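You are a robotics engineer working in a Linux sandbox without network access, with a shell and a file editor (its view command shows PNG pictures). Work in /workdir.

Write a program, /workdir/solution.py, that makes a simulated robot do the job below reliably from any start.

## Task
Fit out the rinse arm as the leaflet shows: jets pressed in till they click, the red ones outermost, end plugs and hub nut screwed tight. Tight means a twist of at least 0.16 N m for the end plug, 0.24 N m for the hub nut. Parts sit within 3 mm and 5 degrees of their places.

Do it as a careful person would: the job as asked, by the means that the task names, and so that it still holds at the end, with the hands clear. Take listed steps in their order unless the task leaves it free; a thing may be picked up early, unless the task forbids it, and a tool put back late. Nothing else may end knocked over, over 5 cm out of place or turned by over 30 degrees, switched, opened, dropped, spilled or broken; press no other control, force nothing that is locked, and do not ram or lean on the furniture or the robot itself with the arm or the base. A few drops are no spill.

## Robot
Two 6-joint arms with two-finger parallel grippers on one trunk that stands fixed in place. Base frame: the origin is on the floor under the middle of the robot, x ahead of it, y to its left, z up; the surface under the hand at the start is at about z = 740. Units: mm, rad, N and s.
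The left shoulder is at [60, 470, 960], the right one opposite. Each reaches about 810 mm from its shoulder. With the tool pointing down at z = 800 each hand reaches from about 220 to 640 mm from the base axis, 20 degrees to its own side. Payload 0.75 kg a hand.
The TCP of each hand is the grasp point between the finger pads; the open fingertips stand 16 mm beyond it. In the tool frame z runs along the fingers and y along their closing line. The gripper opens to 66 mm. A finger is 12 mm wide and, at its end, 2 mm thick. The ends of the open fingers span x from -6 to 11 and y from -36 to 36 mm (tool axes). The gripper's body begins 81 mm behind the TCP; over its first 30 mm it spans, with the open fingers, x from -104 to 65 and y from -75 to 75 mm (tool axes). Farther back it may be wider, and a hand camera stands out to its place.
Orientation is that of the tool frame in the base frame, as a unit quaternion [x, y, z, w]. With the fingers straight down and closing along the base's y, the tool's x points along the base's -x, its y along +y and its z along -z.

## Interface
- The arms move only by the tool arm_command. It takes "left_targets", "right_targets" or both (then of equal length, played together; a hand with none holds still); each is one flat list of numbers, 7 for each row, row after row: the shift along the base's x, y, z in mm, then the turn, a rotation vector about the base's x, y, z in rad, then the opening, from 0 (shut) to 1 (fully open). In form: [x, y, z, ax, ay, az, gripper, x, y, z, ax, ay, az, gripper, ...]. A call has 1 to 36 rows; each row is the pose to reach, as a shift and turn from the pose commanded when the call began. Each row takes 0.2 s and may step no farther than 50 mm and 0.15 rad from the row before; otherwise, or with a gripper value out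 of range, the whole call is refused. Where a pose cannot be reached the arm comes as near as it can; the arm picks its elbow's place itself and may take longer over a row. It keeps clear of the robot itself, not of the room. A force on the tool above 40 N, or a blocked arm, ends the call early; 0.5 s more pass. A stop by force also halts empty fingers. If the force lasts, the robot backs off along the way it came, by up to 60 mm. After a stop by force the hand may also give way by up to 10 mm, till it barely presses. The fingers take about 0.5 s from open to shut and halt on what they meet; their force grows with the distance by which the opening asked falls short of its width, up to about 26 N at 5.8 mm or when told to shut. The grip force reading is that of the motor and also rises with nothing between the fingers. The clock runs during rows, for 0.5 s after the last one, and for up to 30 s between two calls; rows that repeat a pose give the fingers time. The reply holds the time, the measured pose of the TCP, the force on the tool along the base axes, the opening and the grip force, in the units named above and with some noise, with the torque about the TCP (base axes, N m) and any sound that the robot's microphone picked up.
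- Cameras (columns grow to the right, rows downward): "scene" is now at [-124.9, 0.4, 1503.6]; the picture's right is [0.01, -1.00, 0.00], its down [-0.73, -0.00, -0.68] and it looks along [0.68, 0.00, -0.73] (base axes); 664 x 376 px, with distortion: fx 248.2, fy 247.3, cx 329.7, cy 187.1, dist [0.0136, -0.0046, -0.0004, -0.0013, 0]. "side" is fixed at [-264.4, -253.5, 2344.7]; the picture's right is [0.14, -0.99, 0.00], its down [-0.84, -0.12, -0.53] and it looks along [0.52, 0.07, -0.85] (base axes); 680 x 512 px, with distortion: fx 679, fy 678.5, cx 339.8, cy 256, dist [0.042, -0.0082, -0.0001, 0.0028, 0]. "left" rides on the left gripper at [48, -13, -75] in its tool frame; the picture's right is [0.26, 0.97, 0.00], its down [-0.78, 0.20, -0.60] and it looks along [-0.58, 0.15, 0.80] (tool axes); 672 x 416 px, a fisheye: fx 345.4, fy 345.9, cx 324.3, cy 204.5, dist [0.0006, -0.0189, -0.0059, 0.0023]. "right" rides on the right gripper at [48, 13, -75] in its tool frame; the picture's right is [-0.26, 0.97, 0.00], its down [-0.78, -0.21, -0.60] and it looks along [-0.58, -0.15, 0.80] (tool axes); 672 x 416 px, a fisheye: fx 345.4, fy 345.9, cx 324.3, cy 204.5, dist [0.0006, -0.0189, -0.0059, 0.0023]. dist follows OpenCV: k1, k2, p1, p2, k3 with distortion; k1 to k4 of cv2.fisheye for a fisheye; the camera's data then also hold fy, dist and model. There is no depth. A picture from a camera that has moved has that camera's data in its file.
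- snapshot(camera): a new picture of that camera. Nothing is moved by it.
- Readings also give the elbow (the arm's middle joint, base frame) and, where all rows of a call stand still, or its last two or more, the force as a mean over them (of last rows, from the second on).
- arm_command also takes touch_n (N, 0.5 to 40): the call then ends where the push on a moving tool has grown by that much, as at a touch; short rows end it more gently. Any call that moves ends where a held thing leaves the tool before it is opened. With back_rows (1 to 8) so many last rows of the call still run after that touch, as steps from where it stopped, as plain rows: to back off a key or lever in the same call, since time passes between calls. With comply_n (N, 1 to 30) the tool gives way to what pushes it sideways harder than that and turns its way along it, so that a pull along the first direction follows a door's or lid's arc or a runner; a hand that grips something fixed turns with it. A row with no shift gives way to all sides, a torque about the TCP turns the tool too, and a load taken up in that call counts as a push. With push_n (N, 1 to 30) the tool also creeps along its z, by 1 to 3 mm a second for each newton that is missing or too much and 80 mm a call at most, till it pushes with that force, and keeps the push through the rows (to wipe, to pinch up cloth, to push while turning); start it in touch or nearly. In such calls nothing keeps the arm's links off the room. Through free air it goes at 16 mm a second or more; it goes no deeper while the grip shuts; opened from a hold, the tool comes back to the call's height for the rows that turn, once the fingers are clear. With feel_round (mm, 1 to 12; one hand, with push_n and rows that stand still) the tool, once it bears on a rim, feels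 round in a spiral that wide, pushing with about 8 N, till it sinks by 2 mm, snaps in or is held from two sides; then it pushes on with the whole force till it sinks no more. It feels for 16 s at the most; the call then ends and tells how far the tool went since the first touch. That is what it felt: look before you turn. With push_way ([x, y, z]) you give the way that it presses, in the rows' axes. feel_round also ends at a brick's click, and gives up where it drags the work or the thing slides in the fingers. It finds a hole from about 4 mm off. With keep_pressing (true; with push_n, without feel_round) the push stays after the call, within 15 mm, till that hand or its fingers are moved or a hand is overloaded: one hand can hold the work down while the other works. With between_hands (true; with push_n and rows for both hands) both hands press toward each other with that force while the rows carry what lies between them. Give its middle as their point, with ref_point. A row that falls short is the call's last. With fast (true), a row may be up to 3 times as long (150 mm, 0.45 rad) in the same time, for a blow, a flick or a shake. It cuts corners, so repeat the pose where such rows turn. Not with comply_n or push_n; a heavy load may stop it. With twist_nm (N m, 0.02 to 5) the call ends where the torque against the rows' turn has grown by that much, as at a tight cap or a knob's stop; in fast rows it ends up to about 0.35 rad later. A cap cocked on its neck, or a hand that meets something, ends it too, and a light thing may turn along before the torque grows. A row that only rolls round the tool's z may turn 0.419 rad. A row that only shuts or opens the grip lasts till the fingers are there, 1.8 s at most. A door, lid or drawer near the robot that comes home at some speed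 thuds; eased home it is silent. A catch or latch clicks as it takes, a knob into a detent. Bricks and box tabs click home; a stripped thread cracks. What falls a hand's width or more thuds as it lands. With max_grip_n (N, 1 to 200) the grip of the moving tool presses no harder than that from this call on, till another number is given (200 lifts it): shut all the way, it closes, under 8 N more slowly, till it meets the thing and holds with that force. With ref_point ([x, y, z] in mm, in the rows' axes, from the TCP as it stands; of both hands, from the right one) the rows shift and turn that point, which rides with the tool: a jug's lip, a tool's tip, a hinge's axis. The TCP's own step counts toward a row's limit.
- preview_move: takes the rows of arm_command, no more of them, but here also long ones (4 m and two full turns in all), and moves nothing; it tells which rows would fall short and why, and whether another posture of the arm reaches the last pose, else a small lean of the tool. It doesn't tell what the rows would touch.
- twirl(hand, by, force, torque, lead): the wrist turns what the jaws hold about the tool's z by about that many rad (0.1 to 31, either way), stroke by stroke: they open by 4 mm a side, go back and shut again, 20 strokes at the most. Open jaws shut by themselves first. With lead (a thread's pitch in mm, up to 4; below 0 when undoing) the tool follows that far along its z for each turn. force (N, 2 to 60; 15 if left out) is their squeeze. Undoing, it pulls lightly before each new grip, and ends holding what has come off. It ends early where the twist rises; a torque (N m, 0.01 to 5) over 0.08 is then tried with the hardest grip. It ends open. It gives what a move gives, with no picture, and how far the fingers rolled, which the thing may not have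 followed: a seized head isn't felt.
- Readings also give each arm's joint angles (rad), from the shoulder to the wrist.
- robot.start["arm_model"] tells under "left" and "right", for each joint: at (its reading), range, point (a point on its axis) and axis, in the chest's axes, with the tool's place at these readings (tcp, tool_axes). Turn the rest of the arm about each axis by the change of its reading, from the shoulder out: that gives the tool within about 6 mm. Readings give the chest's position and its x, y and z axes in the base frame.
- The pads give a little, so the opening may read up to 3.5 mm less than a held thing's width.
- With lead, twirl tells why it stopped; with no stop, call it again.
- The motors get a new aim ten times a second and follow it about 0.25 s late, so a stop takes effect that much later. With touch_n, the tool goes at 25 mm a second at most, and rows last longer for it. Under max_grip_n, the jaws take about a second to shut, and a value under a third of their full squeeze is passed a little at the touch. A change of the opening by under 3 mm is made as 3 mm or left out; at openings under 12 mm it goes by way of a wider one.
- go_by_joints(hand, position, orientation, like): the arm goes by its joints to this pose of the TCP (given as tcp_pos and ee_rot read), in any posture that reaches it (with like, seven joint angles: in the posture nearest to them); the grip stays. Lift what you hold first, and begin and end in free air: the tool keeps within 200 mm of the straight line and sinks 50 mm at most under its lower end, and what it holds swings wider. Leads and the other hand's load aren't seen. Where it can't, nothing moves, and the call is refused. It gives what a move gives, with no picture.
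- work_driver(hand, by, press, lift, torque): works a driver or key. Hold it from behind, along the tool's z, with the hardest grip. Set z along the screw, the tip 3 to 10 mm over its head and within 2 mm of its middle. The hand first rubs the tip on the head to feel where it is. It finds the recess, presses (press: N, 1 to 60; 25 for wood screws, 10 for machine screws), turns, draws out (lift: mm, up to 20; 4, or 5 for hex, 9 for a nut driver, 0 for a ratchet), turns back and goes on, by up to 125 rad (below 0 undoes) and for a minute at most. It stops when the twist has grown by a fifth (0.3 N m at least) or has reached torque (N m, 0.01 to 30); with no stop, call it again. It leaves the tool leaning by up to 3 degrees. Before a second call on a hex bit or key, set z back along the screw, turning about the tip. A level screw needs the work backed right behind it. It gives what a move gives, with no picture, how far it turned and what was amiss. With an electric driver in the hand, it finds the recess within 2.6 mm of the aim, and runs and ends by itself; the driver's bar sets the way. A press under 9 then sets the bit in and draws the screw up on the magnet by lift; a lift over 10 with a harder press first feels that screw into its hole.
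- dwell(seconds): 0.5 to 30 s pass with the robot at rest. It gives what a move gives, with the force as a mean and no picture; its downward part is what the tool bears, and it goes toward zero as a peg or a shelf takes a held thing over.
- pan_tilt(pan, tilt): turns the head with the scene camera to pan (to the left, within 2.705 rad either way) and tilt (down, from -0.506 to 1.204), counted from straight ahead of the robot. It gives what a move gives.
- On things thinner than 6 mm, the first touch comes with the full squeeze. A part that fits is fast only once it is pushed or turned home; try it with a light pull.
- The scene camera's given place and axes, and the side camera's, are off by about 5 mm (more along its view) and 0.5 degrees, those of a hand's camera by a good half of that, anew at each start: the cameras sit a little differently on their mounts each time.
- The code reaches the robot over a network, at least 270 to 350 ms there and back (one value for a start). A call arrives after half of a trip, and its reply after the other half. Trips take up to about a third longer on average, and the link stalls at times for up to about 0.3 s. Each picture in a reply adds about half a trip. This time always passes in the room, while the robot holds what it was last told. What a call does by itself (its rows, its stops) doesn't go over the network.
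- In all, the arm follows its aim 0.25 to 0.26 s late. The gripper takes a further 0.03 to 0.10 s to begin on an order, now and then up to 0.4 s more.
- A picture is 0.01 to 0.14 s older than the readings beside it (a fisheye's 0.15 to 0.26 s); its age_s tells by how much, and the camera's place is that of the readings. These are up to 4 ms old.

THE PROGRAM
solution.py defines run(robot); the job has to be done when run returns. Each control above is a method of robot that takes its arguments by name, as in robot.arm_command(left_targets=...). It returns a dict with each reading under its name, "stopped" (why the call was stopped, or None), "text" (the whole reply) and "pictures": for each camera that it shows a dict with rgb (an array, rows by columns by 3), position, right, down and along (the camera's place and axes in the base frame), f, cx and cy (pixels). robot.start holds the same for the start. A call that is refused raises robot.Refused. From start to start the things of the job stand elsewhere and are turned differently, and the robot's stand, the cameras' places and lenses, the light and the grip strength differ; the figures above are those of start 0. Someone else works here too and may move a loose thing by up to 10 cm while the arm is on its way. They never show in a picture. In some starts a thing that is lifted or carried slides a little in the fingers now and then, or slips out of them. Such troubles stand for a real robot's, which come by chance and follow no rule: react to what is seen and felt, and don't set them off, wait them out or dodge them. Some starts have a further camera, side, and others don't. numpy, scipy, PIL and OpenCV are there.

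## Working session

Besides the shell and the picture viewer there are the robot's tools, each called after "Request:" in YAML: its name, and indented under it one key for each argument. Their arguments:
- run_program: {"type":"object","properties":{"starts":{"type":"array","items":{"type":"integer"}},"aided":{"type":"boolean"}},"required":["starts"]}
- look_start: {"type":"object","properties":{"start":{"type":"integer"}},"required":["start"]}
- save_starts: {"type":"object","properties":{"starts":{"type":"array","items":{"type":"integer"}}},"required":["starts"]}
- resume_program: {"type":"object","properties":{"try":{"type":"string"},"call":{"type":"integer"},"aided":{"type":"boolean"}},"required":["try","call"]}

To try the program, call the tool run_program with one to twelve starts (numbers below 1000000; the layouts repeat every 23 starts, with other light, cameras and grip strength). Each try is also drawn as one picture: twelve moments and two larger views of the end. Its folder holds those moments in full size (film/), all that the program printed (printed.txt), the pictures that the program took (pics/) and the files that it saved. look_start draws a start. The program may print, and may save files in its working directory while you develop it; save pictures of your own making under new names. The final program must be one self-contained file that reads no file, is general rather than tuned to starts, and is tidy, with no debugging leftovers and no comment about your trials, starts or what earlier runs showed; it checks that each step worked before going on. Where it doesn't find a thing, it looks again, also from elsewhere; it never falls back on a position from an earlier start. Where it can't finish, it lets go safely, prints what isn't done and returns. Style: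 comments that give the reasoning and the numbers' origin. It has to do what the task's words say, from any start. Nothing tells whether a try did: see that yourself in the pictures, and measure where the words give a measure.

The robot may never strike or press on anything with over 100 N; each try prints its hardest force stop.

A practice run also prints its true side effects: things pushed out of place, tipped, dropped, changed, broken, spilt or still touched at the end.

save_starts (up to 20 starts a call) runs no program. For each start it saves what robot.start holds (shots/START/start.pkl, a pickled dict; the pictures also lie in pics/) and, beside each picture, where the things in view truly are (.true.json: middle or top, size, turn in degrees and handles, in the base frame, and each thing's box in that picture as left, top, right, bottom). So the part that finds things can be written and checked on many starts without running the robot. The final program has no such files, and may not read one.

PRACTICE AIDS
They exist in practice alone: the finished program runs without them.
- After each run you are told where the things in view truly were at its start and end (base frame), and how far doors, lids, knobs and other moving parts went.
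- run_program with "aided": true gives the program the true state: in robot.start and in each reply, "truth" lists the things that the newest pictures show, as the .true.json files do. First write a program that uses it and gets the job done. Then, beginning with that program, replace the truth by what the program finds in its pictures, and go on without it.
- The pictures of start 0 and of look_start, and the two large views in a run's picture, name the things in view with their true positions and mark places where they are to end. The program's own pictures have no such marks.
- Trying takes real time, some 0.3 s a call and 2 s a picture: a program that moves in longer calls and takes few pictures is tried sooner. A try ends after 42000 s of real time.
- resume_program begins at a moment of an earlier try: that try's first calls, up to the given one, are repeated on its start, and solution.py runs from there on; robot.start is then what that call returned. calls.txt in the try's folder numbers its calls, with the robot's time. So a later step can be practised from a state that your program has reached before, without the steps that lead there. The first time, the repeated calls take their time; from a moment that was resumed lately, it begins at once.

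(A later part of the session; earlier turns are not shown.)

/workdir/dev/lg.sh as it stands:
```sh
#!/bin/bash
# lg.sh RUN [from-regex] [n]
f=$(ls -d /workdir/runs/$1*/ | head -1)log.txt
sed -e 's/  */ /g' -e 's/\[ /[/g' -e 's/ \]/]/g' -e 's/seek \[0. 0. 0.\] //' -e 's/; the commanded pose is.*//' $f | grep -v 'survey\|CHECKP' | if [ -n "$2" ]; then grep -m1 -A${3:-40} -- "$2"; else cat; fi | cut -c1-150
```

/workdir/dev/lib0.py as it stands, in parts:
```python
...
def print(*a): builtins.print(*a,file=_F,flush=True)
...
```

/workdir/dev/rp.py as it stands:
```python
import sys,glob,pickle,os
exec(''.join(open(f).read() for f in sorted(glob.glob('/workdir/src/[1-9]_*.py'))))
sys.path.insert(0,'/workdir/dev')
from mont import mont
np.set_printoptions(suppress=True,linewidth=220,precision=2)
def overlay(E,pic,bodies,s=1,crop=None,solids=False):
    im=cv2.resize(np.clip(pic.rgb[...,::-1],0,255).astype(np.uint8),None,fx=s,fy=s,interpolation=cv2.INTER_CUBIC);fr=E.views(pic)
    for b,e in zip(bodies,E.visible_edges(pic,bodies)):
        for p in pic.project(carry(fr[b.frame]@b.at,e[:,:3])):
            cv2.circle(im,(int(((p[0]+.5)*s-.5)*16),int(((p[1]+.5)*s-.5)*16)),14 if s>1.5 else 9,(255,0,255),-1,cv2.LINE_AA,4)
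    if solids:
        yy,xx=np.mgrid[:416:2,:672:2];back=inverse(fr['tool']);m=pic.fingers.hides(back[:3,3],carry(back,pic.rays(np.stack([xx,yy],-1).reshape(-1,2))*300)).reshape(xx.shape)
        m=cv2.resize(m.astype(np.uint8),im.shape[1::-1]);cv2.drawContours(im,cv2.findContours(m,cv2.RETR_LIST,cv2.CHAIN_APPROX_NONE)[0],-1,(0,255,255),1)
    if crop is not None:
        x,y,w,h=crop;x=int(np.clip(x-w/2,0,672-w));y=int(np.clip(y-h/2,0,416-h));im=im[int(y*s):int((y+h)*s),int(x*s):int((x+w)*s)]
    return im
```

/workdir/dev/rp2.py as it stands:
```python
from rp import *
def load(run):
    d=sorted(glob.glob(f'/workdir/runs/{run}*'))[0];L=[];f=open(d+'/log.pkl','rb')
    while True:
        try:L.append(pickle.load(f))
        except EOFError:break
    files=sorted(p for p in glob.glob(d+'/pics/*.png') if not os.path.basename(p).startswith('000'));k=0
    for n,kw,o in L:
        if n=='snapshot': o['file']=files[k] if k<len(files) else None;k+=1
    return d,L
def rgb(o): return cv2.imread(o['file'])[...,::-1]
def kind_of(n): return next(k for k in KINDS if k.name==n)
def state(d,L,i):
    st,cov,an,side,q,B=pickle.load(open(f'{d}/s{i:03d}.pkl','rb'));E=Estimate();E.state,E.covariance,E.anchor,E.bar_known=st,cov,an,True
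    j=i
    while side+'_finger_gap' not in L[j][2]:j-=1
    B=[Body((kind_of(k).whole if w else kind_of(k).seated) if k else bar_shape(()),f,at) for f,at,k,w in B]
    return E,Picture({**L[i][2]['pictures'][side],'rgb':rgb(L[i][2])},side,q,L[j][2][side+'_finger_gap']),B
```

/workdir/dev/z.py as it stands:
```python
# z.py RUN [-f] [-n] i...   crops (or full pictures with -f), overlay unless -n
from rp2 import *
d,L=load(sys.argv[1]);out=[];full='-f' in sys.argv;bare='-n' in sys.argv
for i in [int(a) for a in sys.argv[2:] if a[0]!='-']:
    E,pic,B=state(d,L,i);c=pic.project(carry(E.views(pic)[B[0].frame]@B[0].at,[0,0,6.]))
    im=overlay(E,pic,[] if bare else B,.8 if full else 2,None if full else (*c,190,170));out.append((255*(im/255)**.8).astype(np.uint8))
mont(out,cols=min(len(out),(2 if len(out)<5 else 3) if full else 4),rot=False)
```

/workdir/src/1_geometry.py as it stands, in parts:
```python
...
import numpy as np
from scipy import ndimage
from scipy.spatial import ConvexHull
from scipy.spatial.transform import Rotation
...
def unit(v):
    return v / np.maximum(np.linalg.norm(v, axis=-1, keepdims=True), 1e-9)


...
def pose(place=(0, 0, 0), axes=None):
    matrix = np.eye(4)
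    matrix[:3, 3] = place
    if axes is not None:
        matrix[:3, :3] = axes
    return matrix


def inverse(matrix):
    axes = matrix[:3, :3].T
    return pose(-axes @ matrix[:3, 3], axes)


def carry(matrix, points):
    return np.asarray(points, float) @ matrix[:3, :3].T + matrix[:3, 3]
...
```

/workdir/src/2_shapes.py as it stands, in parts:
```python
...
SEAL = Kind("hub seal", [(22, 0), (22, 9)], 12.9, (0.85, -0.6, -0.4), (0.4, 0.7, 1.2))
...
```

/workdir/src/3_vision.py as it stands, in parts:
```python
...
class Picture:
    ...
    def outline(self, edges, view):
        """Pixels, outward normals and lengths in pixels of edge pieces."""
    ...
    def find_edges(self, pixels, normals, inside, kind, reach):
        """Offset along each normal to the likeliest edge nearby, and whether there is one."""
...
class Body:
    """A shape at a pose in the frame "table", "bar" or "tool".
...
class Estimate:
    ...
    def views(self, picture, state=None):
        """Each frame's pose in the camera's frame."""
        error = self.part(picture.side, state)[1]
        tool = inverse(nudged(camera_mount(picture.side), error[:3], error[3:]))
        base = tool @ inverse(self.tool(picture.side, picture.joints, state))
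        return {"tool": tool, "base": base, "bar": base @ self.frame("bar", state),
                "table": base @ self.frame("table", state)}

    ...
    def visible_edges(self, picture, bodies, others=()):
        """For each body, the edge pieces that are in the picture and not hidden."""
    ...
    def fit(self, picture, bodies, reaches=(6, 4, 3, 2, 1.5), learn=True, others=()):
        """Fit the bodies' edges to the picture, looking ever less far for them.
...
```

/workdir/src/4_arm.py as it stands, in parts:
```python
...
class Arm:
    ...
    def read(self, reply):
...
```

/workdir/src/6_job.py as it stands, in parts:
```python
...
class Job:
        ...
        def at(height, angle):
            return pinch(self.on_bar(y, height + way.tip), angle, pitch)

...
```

```bash
cd /workdir; dev/lg.sh 025 'STEP hub seal' 75 | grep -v 'spot\| table ' | cut -c1-125
```

```text
=== STEP hub seal 0 192.6
hand over [310. 80. 738.04] 0.63 0.06 34.0 [-25.73 -97.34]
 approach [0.59 -0.33 -1.27]
 gap 40.1
99 held [3.5 0.6 23.5] lean[-1.4 0.7] T[-1. -3. 4.] 0 sup 0.69/817 moved [-3.33 0.63 5.48]
 down [-0.65 0.09 14.16] 0.62 [-4.2 4.7 3.1]
 down [-0.86 -0.4 12.37] 0.83 [-4.5 4.9 4.7]
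 down [1.15 0.19 9.99] 0.45 [-4.6 4.5 2.8]
 down [0.48 0.66 6.78] 0 [-6.1 5.1 2.4]
 down [2.34 -0.61 6.28] 1.5 [-1. 1.3 2.5]
 down [2.01 -0.81 5.67] 2.89 [0. 0.7 3.]
 down [1.17 -0.14 3.28] 2.5 [-2.2 2.7 2.9]
 down [0.04 0.24 1.32] 2.54 [-4. 4.8 6.5]
 down [0.35 -1.61 1.42] 4.65 [-1.5 3.2 8.2]
stance right 0.06 14.0 [65.46 31.73] [310.35 78.39 738.29]
 approach [0.12 0.88 -0.97]
 gap 41.2
128 held [3.4 -0.4 20.] lean[-1.2 -3.] T[2. -2. 3.] 1 sup 0.70/985 moved [-2.91 -0.44 2.45]
130 held [3.6 -0.4 19.7] lean[0.9 0.2] T[-0. -4. 4.] 2 sup 0.70/986 0.89/1175 moved [0.2 0.05 -0.3]
 approach [0.51 -0.06 -1.22]
 down [-0.26 -0.43 1.39] 0 [-8.5 -4.9 2.2]
 down [-0.29 -0.54 0.94] 1.54 [-4.7 -1.4 4.2]
 down [-0.72 -1.31 -1.35] 1.26 [-7.4 -5. 4.1]
140 held [3.8 0.1 16.4] lean[-9.7 -6.2] T[1. -4. 2.] 12 sup 0.97/1065 0.82/1021 moved [0.18 0.45 -3.28]
 entered? [-1.9 -1.46 19.73] 19.0
142 held [-2.3 -0. 19.2] lean[-6.9 -3.2] T[1. -3. 2.] 8 sup 0.95/1060 0.85/853 moved [-6.11 -0.09 2.83]
 >> 143 stopped in row 6 (right hand): the held thing left the tool
!!! TROUBLE stopped in row 6 (right hand): the held thing left the tool
 >> 148 right hand out of reach, approached as far as the arm can: row 3 (row 3: joint 2 at its end (1 is at the shoulder); s
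 down [-9.88 -23.49 3.72] 0 [10.2 18.1 -3.6]
 down [-5.37 -12.89 4.04] 2.32 [-4.2 -9.5 -2.]
 down [-2.2 -6.33 2.53] 2.81 [8.5 17.2 -4.2]
 down [0.1 -0.72 9.34] 11.62 [-0.2 -1.2 1.9]
161 bar [-0.2 -0.3 16.3] lean[-7.1 -12.5] T[2. -2. 1.] 16 sup 0.98/898 0.92/943 moved [-0.16 -0.3 -0.67]
163 bar [-0.1 -0.2 16.4] lean[-7. -13.2] T[2. -2. 1.] 16 sup 0.97/967 0.93/952 moved [-0.12 -0.22 -0.58]
 press 4 [1.88 0.99 4.12] [2.5 1.6 10.5] 33.5
 press 8 [1.78 0.81 3.76] [7.4 5.4 13.6] 33.5
 press 12 [1.8 0.83 0.69] [11.6 8.1 15.] 33.5
 press 16 [1.8 0.91 0.39] [5.3 3.7 17.7] 33.5
 press 20 [1.93 0.89 0.32] [12.4 7.2 24.8] 33.5
 press 24 [1.74 0.87 0.34] [4.8 3.9 26.1] 33.5
 press 28 [1.91 0.79 0.21] [14.3 8.6 32.3] 33.5
182 bar [-0.6 -0.8 10.] lean[-0.5 0.1] T[2. -3. 2.] 0 sup 0.96/818 0.87/1067 moved [-0.62 -0.76 0.02]
=== STEP hub cover 0 402.4
stance right 0.1 18.0 [4.4 31.67] [685.74 -421.83 737.51]
 approach [0.64 0.33 -0.83]
 gap 48.6
217 held [6.5 0.1 17.8] lean[0. 0.4] T[-0. -3. 3.] 0 sup 0.84/990 moved [-0.08 0.05 -0.02]
219 held [6.5 0. 17.8] lean[0.9 0.3] T[1. -3. 3.] 0 sup 0.92/987 0.75/923 moved [-0.01 -0.02 -0.01]
 approach [-0.38 0.09 -1.14]
 down [-0.26 0.2 4.54] 0.69 [-6.3 -4.1 1.9]
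 down [0.26 0.49 3.21] 1.35 [-4.5 -2.2 1.9]
 down [1.23 1.05 3.04] 3.18 [0.9 1.4 2.5]
 down [0.35 0.65 -0.14] 2.01 [-6.2 -3.4 1.1]
232 held [6.5 0.1 17.7] lean[0.2 -0.2] T[2. -3. 2.] 1 sup 0.85/987 0.75/940 moved [0.05 0.02 -0.03]
 entered? [-0.08 0.43 37.56] 38.5
237 bar [1. 0.5 21.2] lean[0.8 0.3] T[2. -3. 3.] 0 sup 0.94/865 0.89/893 moved [1.04 0.46 0.18]
=== STEP hub nut 0 519.6
stance right 0.35 22.0 [38.99 76.66] [598.97 -432.41 737.14]
 approach [-0.31 -0.21 -2.2]
 gap 29.0
253 held [4.3 -0.1 19.8] lean[0.3 0.3] T[-1. -3. 4.] 0 sup 1.00/582 moved [-1.38 -0.09 0.4]
255 held [4.3 -0. 19.8] lean[-0.2 0.4] T[2. -3. 3.] 0 sup 1.00/596 0.66/235 moved [0.04 0.05 -0.04]
```

```bash
cd /workdir; dev/lg.sh 025 | grep 'stance\|STEP\|rises\|idle\|entered\|heard' | cut -c1-125; dev/lg.sh 025 'STEP hub nut' 90 | grep ' bar ' | awk '{printf "%s ",$5}'; echo; dev/lg.sh 025 'STEP end plug' 90 | grep ' bar ' | awk '{printf "%s ",$5}'
```

```text
=== STEP bearing bush 0 0.0
stance right 2.13 50.0 [64.65 1.74] [486.82 131.79 738.43]
 entered? [0.22 0.37 36.7] 38.5
=== STEP hub seal 0 192.6
stance right 0.06 14.0 [65.46 31.73] [310.35 78.39 738.29]
 entered? [-1.9 -1.46 19.73] 19.0
=== STEP hub cover 0 402.4
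stance right 0.1 18.0 [4.4 31.67] [685.74 -421.83 737.51]
 entered? [-0.08 0.43 37.56] 38.5
=== STEP hub nut 0 519.6
stance right 0.35 22.0 [38.99 76.66] [598.97 -432.41 737.14]
 entered? [-0.65 0.23 38.2] 39.65
 idle [0.11 0.05 0.02 0.09 -0. -0.08 -0.03 0.04 0.06 0.06 0.11 0.05]
 rises [-0.01 0.05 0.04 -0. 0.03 0.11 0.07 0.02 -0. 0.03 -0. 0.05] 29.0
 rises [-0.03 0.06 0.02 -0.04 0.04 0.09 0.07 -0.06 0.05 0.02 0.01 -0.12] 29.0
 rises [0.02 0.06 0.05 -0.03 0.05 0.1 0.04 0. 0.03 0.01 -0.02 0.08] 29.0
 rises [0.01 0.01 0.03 -0.02 0.08 0.08 0.05 0.01 0.02 0.06 0.08 0.16] 29.0
 rises [0.32] 29.0
=== STEP blue jet -55 1064.0
stance right 0.1 10.0 [44.6 57.09] [386.07 -148.5 753.47]
 entered? [0.39 0.25 7.8] 4.3
 entered? [1.89 0.73 8.69] 4.3
 entered? [0.42 0.66 8.] 4.3
 entered? [0.38 -0.9 8.42] 4.3
 entered? [-0.96 -0.1 2.22] 4.3
 >> 594 heard: snap
=== STEP blue jet -95 1187.3
stance right 0.05 10.0 [51.9 43.49] [382.65 -58.57 753.3]
 entered? [-0.52 -0.32 3.32] 4.3
 >> 629 heard: snap
=== STEP blue jet 55 1250.6
stance right 1.32 38.0 [-15.59 -14.18] [399.1 -237.72 753.59]
 entered? [0.04 0.37 2.09] 4.3
 >> 660 heard: snap
=== STEP blue jet 95 1310.4
stance right 0.95 34.0 [74.11 8.65] [396.92 -282.36 753.84]
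 entered? [0.78 -0.45 3.22] 4.3
 >> 695 heard: snap
=== STEP red jet -135 1378.5
stance right 0.07 10.0 [48.46 44.73] [384.98 -103.18 753.93]
 entered? [-0.93 -0.22 1.94] 4.3
 >> 732 heard: snap
=== STEP red jet 135 1445.3
stance right 2.14 42.0 [-46.88 16.24] [395.12 -326.92 754.01]
 entered? [0.14 -0.22 2.08] 4.3
 >> 772 heard: snap
=== STEP end plug -187 1522.7
stance right 0.15 10.0 [55.71 59.53] [379.57 -1.36 753.99]
 entered? [0.08 0.44 5.28] 6.5
 idle [-0.01 0. -0.01 -0.03 0.04 -0.04 0. -0.04 -0.03 0.02 0.02 -0.]
 rises [0.01 -0.02 -0.01 0.06 -0. 0.02 -0.01 0.05 0.1 0.17 0.26 0.32] 26.5
 rises [0.48 0.32 0.28 0.47 0.24 0.33 0.37 0.36 0.32 0.42 0.3 0.3] 26.5
 rises [0.48 0.32 0.28 0.51 0.29 0.33 0.52 0.39 0.36 0.47 0.3 0.25] 26.5
=== STEP end plug 187 1864.8
37.] 36.7] 36.4] 36.] 35.6] 35.3] 34.6] 34.5] 34.] 34.] 33.1] 32.9] 32.7] 32.4] 32.] 31.4] 31.1] 30.8] 30.5] 29.9] 29.9] 29.5] 29.2] 28.8] 28.4] 
4.7] 4.5] 4.1] 3.8] 3.2] 3.2] 2.6] 2.4] 2.] 1.6] 1.1] 1.2] 0.9] 0.9] 6.9] 7.3] 7.] 
```

```bash
cd /workdir/dev; ./lg.sh 025 'STEP blue jet -55' 44 | grep held | cut -c1-110; python z.py 025 99 130 140 161 $(./lg.sh 025 'STEP blue jet -55' 44 | grep held | awk '{print $1}' | sed -n '2p;3p;5p;11p'); python - <<'E'
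from rp2 import *
d,L=load('025')
for i in range(143,151):
    n,k,o=L[i];print(i,n,o.get('right_tcp_pos'),o.get('right_joint angles'),o.get('right_finger_gap'),len(k.get('right_targets',[]))//7)
E
```

```text
538 held [5. 0.1 17.6] lean[0.4 -0.4] T[2. -1. 2.] 1 sup 0.89/234 moved [0.08 0.12 -0.22]
540 held [5. 0.1 17.5] lean[-0.1 0.1] T[2. -2. 1.] 1 sup 0.89/234 0.89/722 moved [0.04 0.02 -0.1]
548 held [5. 0.2 17.6] lean[0.5 0.4] T[1. -3. 2.] 1 sup 0.90/243 0.91/633 moved [0.04 0.03 0.09]
550 held [5. 0.1 17.6] lean[0. 0.3] T[1. -3. 2.] 1 sup 0.90/243 0.93/701 moved [-0.03 -0.04 0.01]
558 held [5.1 0.2 17.5] lean[-0.3 -0.] T[2. -2. 1.] 2 sup 0.94/236 0.94/637 moved [0.08 0.04 -0.07]
560 held [5. 0.1 17.6] lean[0.2 0.1] T[1. -2. 2.] 1 sup 0.92/236 0.88/703 moved [-0.07 -0.04 0.11]
568 held [5.1 0.1 17.5] lean[0.2 0.2] T[1. -2. 2.] 1 sup 0.89/236 0.93/633 moved [0.04 0.01 -0.08]
570 held [5. 0.1 17.5] lean[-0.2 -0.2] T[2. -2. 2.] 1 sup 0.91/231 0.87/716 moved [-0.09 -0.05 0.]
578 held [5.1 0.2 17.4] lean[0.2 0.2] T[2. -3. 2.] 1 sup 0.89/236 0.92/622 moved [0.11 0.09 -0.08]
580 held [5.1 0.1 17.4] lean[-0.1 0.1] T[2. -2. 2.] 1 sup 0.87/234 0.89/715 moved [-0.01 -0.06 -0.02]
590 held [5.1 0.2 17.3] lean[-0. 0.1] T[2. -2. 2.] 1 sup 0.91/237 0.93/702 moved [0.06 0.07 -0.17]
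143 arm_command [560.3, -165.7, 814.1] [0.541, 1.201, 0.0, 0.372, 0.016, 1.649, -0.01] 31.7 10
144 arm_command [555.3, -169.2, 888.1] [0.541, 1.098, 0.0, 0.326, 0.012, 1.777, -0.01] 0.0 6
145 go_by_joints [555.3, -168.7, 889.8] [0.543, 1.107, 0.0, 0.302, 0.014, 1.789, -0.01] 0.0 0
146 arm_command [300.4, 54.0, 775.4] [1.133, 1.246, 0.0, 0.41, 0.023, 1.614, -0.012] 0.0 24
147 arm_command [302.7, 55.0, 769.6] [1.133, 1.246, 0.0, 0.428, 0.017, 1.585, -0.012] 0.0 8
148 arm_command [303.0, 54.4, 762.0] [1.131, 1.246, 0.0, 0.452, 0.016, 1.557, -0.012] 0.0 9
149 arm_command [307.2, 63.9, 762.3] [1.131, 1.241, 0.0, 0.461, 0.017, 1.501, -0.016] 0.0 10
150 arm_command [310.3, 69.9, 760.7] [1.131, 1.241, 0.0, 0.466, 0.019, 1.463, -0.016] 0.0 6
```

View /tmp/m.png

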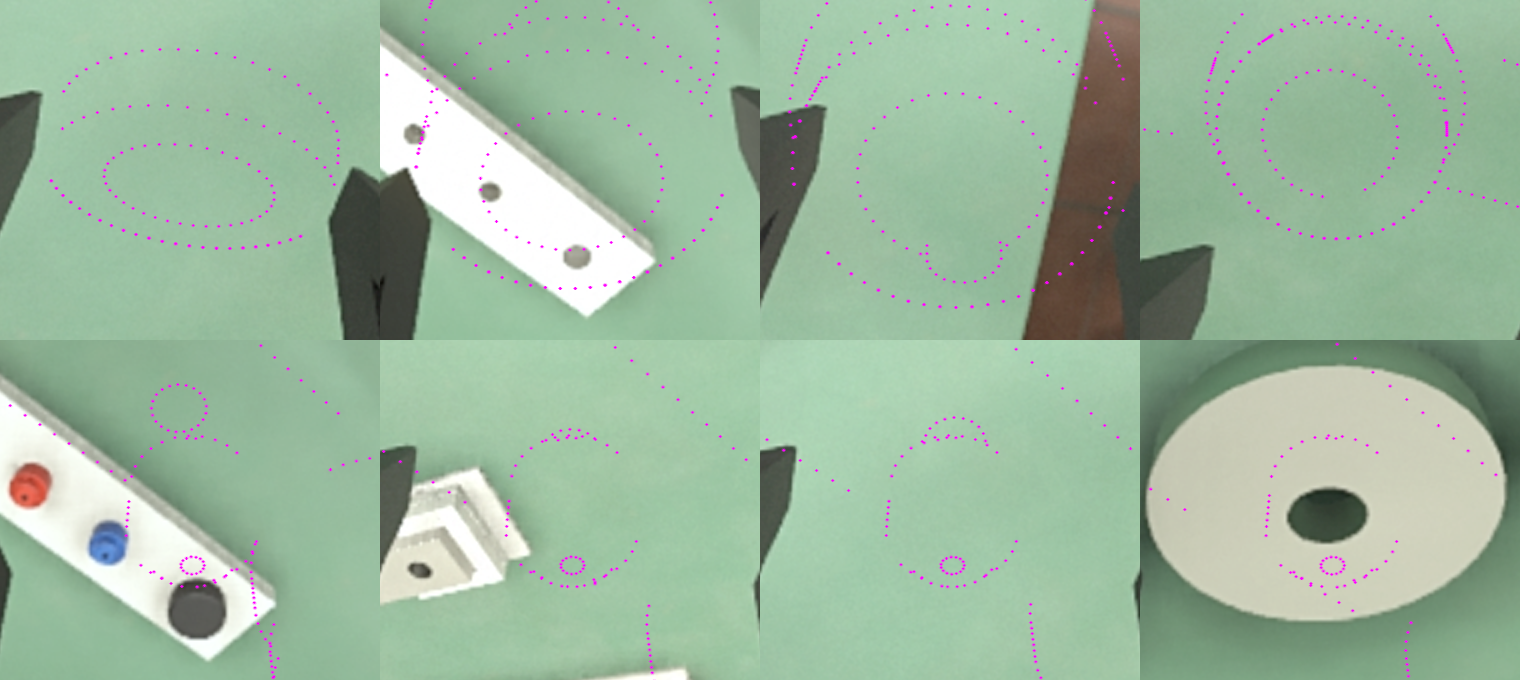

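```bash
cd /workdir/runs/025_start0; ls pics | wc -l; ls pics | head -12 | tr '\n' ' '; ls pics | tail -4 | tr '\n' ' '; grep -c snapshot calls.txt; head -8 calls.txt | cut -c1-100; du -sh . ; df -h /workdir | tail -1; ls | grep -v pkl
```

```text
414
000_left.json 000_left.png 000_right.json 000_right.png 000_scene.json 000_scene.png 000_side.json 000_side.png 009_right.json 009_right.png 011_right.json 011_right.png 965_right.json 965_right.png 984_right.json 984_right.png 203
1 1.4 s arm_command
2 2.4 s go_by_joints
3 7.6 s arm_command
4 9.1 s arm_command
5 10.1 s go_by_joints
6 13.8 s arm_command
7 14.2 s snapshot
8 18.6 s arm_command
78M	.
/dev/vda        252G  2.1G   80G   3% /
calls.txt
film
film.png
log.txt
pics
printed.txt
solution.py
```

```bash
cd /workdir/dev; sed -i "s#files=sorted(p for p in glob.glob(d+'/pics/\*.png') if not os.path.basename(p).startswith('000'))#files=sorted((p for p in glob.glob(d+'/pics/*.png') if not os.path.basename(p).startswith('000_')),key=lambda p:int(os.path.basename(p).split('_')[0]))#" rp2.py; python z.py 025 99 130 140 161 540 548 558 588
```

```text
Traceback (most recent call last):
  File "/workdir/dev/z.py", line 5, in <module>
    E,pic,B=state(d,L,i);c=pic.project(carry(E.views(pic)[B[0].frame]@B[0].at,[0,0,6.]))
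            ~~~~~^^^^^^^
  File "/workdir/dev/rp2.py", line 14, in state
    st,cov,an,side,q,B=pickle.load(open(f'{d}/s{i:03d}.pkl','rb'));E=Estimate();E.state,E.covariance,E.anchor,E.bar_known=st,cov,an,True
                                   ~~~~^^^^^^^^^^^^^^^^^^^^^^^^^^
FileNotFoundError: [Errno 2] No such file or directory: '/workdir/runs/025_start0/s588.pkl'
```

```bash
cd /workdir/dev; python z.py 025 99 130 140 161 540 548 558 590
```

```text
(no output)
```

View /tmp/m.png

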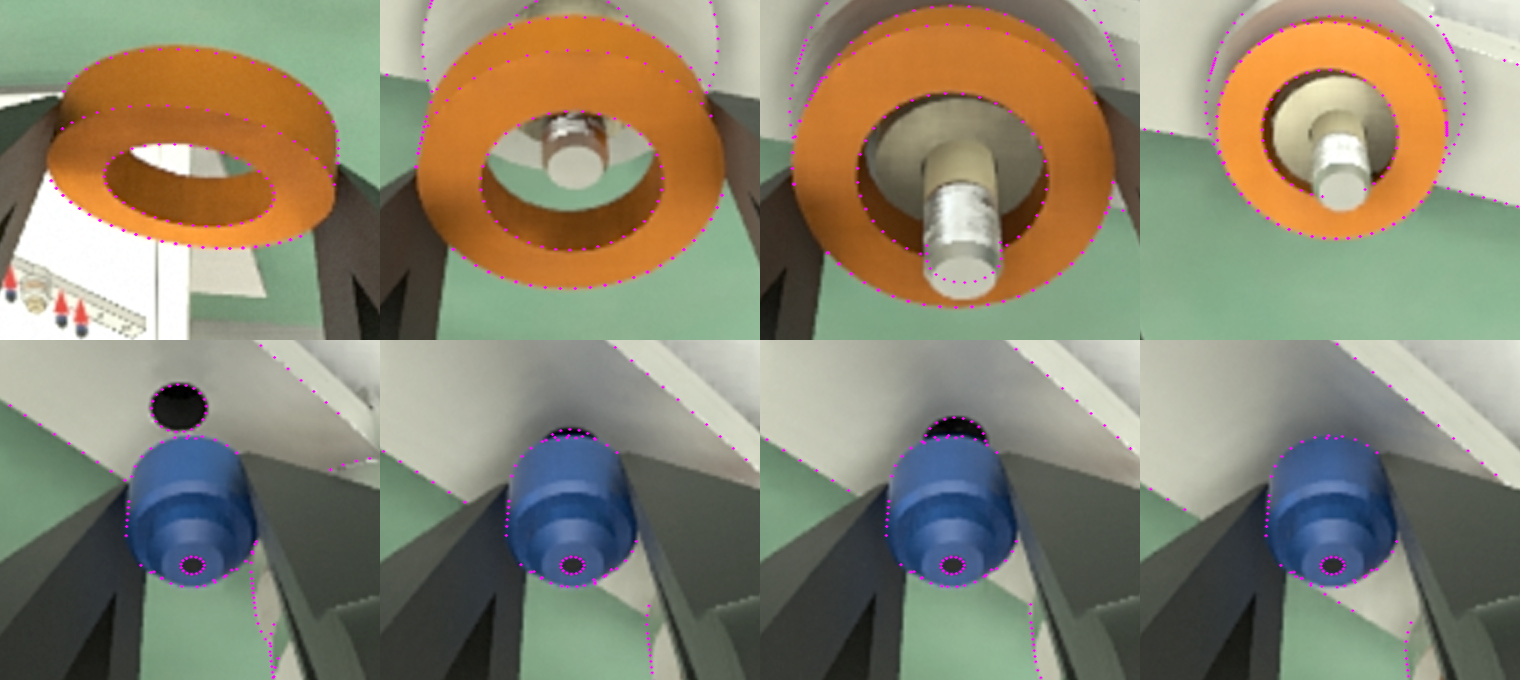

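```bash
cd /workdir; python - <<'E'
p='src/1_geometry.py';s=open(p).read()
s=s.replace('''def inverse(matrix):
    axes = matrix[:3, :3].T
    return pose(-axes @ matrix[:3, 3], axes)


''','').replace("from scipy import ndimage\n","from numpy.linalg import inv as inverse\nfrom scipy import ndimage\n")
open(p,'w').write(s)
E
cat > dev/t8.py <<'E'
from rp2 import *
d,L=load('025')
for i in(99,128,130,140):
    E,pic,B=state(d,L,i);side=pic.side;gap=L[i-1][2][side+'_finger_gap'];res=[]
    ax=B[0].at[:3,2];y=unit(np.array([0,1.,0])-ax*ax[1]);R=np.column_stack([np.cross(y,ax),y,ax])
    for r in np.arange(.88,1.02,.01):
        b=Body(SEAL.whole,'tool',pose(B[0].at[:3,3],R@np.diag([1,r,1])),(4,1,4,.03,.08,.03));E.fit(pic,[b],(6,4,3,2,1.5),learn=False,others=B[1:])
        e=E.visible_edges(pic,[b],B[1:])[0];px,n,l=pic.outline(e,E.views(pic)['tool']@b.at);o,f=pic.find_edges(px,n,e[:,9],SEAL,2);res.append((np.abs(o[f]).mean(),r,b.support,*b.at[:3,3]))
    print(i,gap,gap/44,np.array(min(res)),'round',np.array(res[12]))
E
cd dev; python t8.py; ./lg.sh 025 'STEP hub seal' 40 | grep 'held\|table' | cut -c1-120
```

```text
99 40.5 0.9204545454545454 [ 0.25  0.94  0.85  5.86  0.03 19.49] round [ 0.52  1.    0.69  3.44  0.62 23.68]
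128 41.0 0.9318181818181818 [ 0.24  0.96  0.8   4.89 -0.04 17.16] round [ 0.46  1.    0.71  3.42 -0.45 19.92]
130 41.0 0.9318181818181818 [ 0.27  0.96  0.8   4.92 -0.03 17.2 ] round [ 0.48  1.    0.7   3.58 -0.41 19.69]
140 42.5 0.9659090909090909 [ 0.27  1.01  0.98  3.52 -0.01 16.89] round [ 0.28  1.    0.98  3.8   0.07 16.36]
88 table [102.4 315.3 -0.] lean[0. 0.] T[4. -4. 1.] 0 sup 0.98/680 moved [0.23 -0.1 -0.04]
90 table [102.1 315.3 -0.3] lean[0. 0.] T[4. -4. 2.] 0 sup 0.99/883 moved [-0.32 -0.02 -0.23]
95 table [102.4 315.3 -0.3] lean[0. 0.] T[4. -3. 2.] 0 sup 1.00/1002 moved [0.31 -0.01 -0.06]
99 held [3.5 0.6 23.5] lean[-1.4 0.7] T[-1. -3. 4.] 0 sup 0.69/817 moved [-3.33 0.63 5.48]
117 table [-272.5 229.4 1.1] lean[0. 0.] T[4. -1. 0.] 0 sup 0.99/784 moved [-1.09 2.46 1.09]
119 table [-272.3 229.5 1.1] lean[0. 0.] T[4. -1. 0.] 0 sup 0.99/949 moved [0.19 0.06 0.06]
124 table [-272.7 229.6 1.2] lean[0. 0.] T[4. -1. -0.] 0 sup 0.99/1175 moved [-0.39 0.13 0.07]
128 held [3.4 -0.4 20.] lean[-1.2 -3.] T[2. -2. 3.] 1 sup 0.70/985 moved [-2.91 -0.44 2.45]
130 held [3.6 -0.4 19.7] lean[0.9 0.2] T[-0. -4. 4.] 2 sup 0.70/986 0.89/1175 moved [0.2 0.05 -0.3]
140 held [3.8 0.1 16.4] lean[-9.7 -6.2] T[1. -4. 2.] 12 sup 0.97/1065 0.82/1021 moved [0.18 0.45 -3.28]
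142 held [-2.3 -0. 19.2] lean[-6.9 -3.2] T[1. -3. 2.] 8 sup 0.95/1060 0.85/853 moved [-6.11 -0.09 2.83]
 >> 143 stopped in row 6 (right hand): the held thing left the tool
!!! TROUBLE stopped in row 6 (right hand): the held thing left the tool
```

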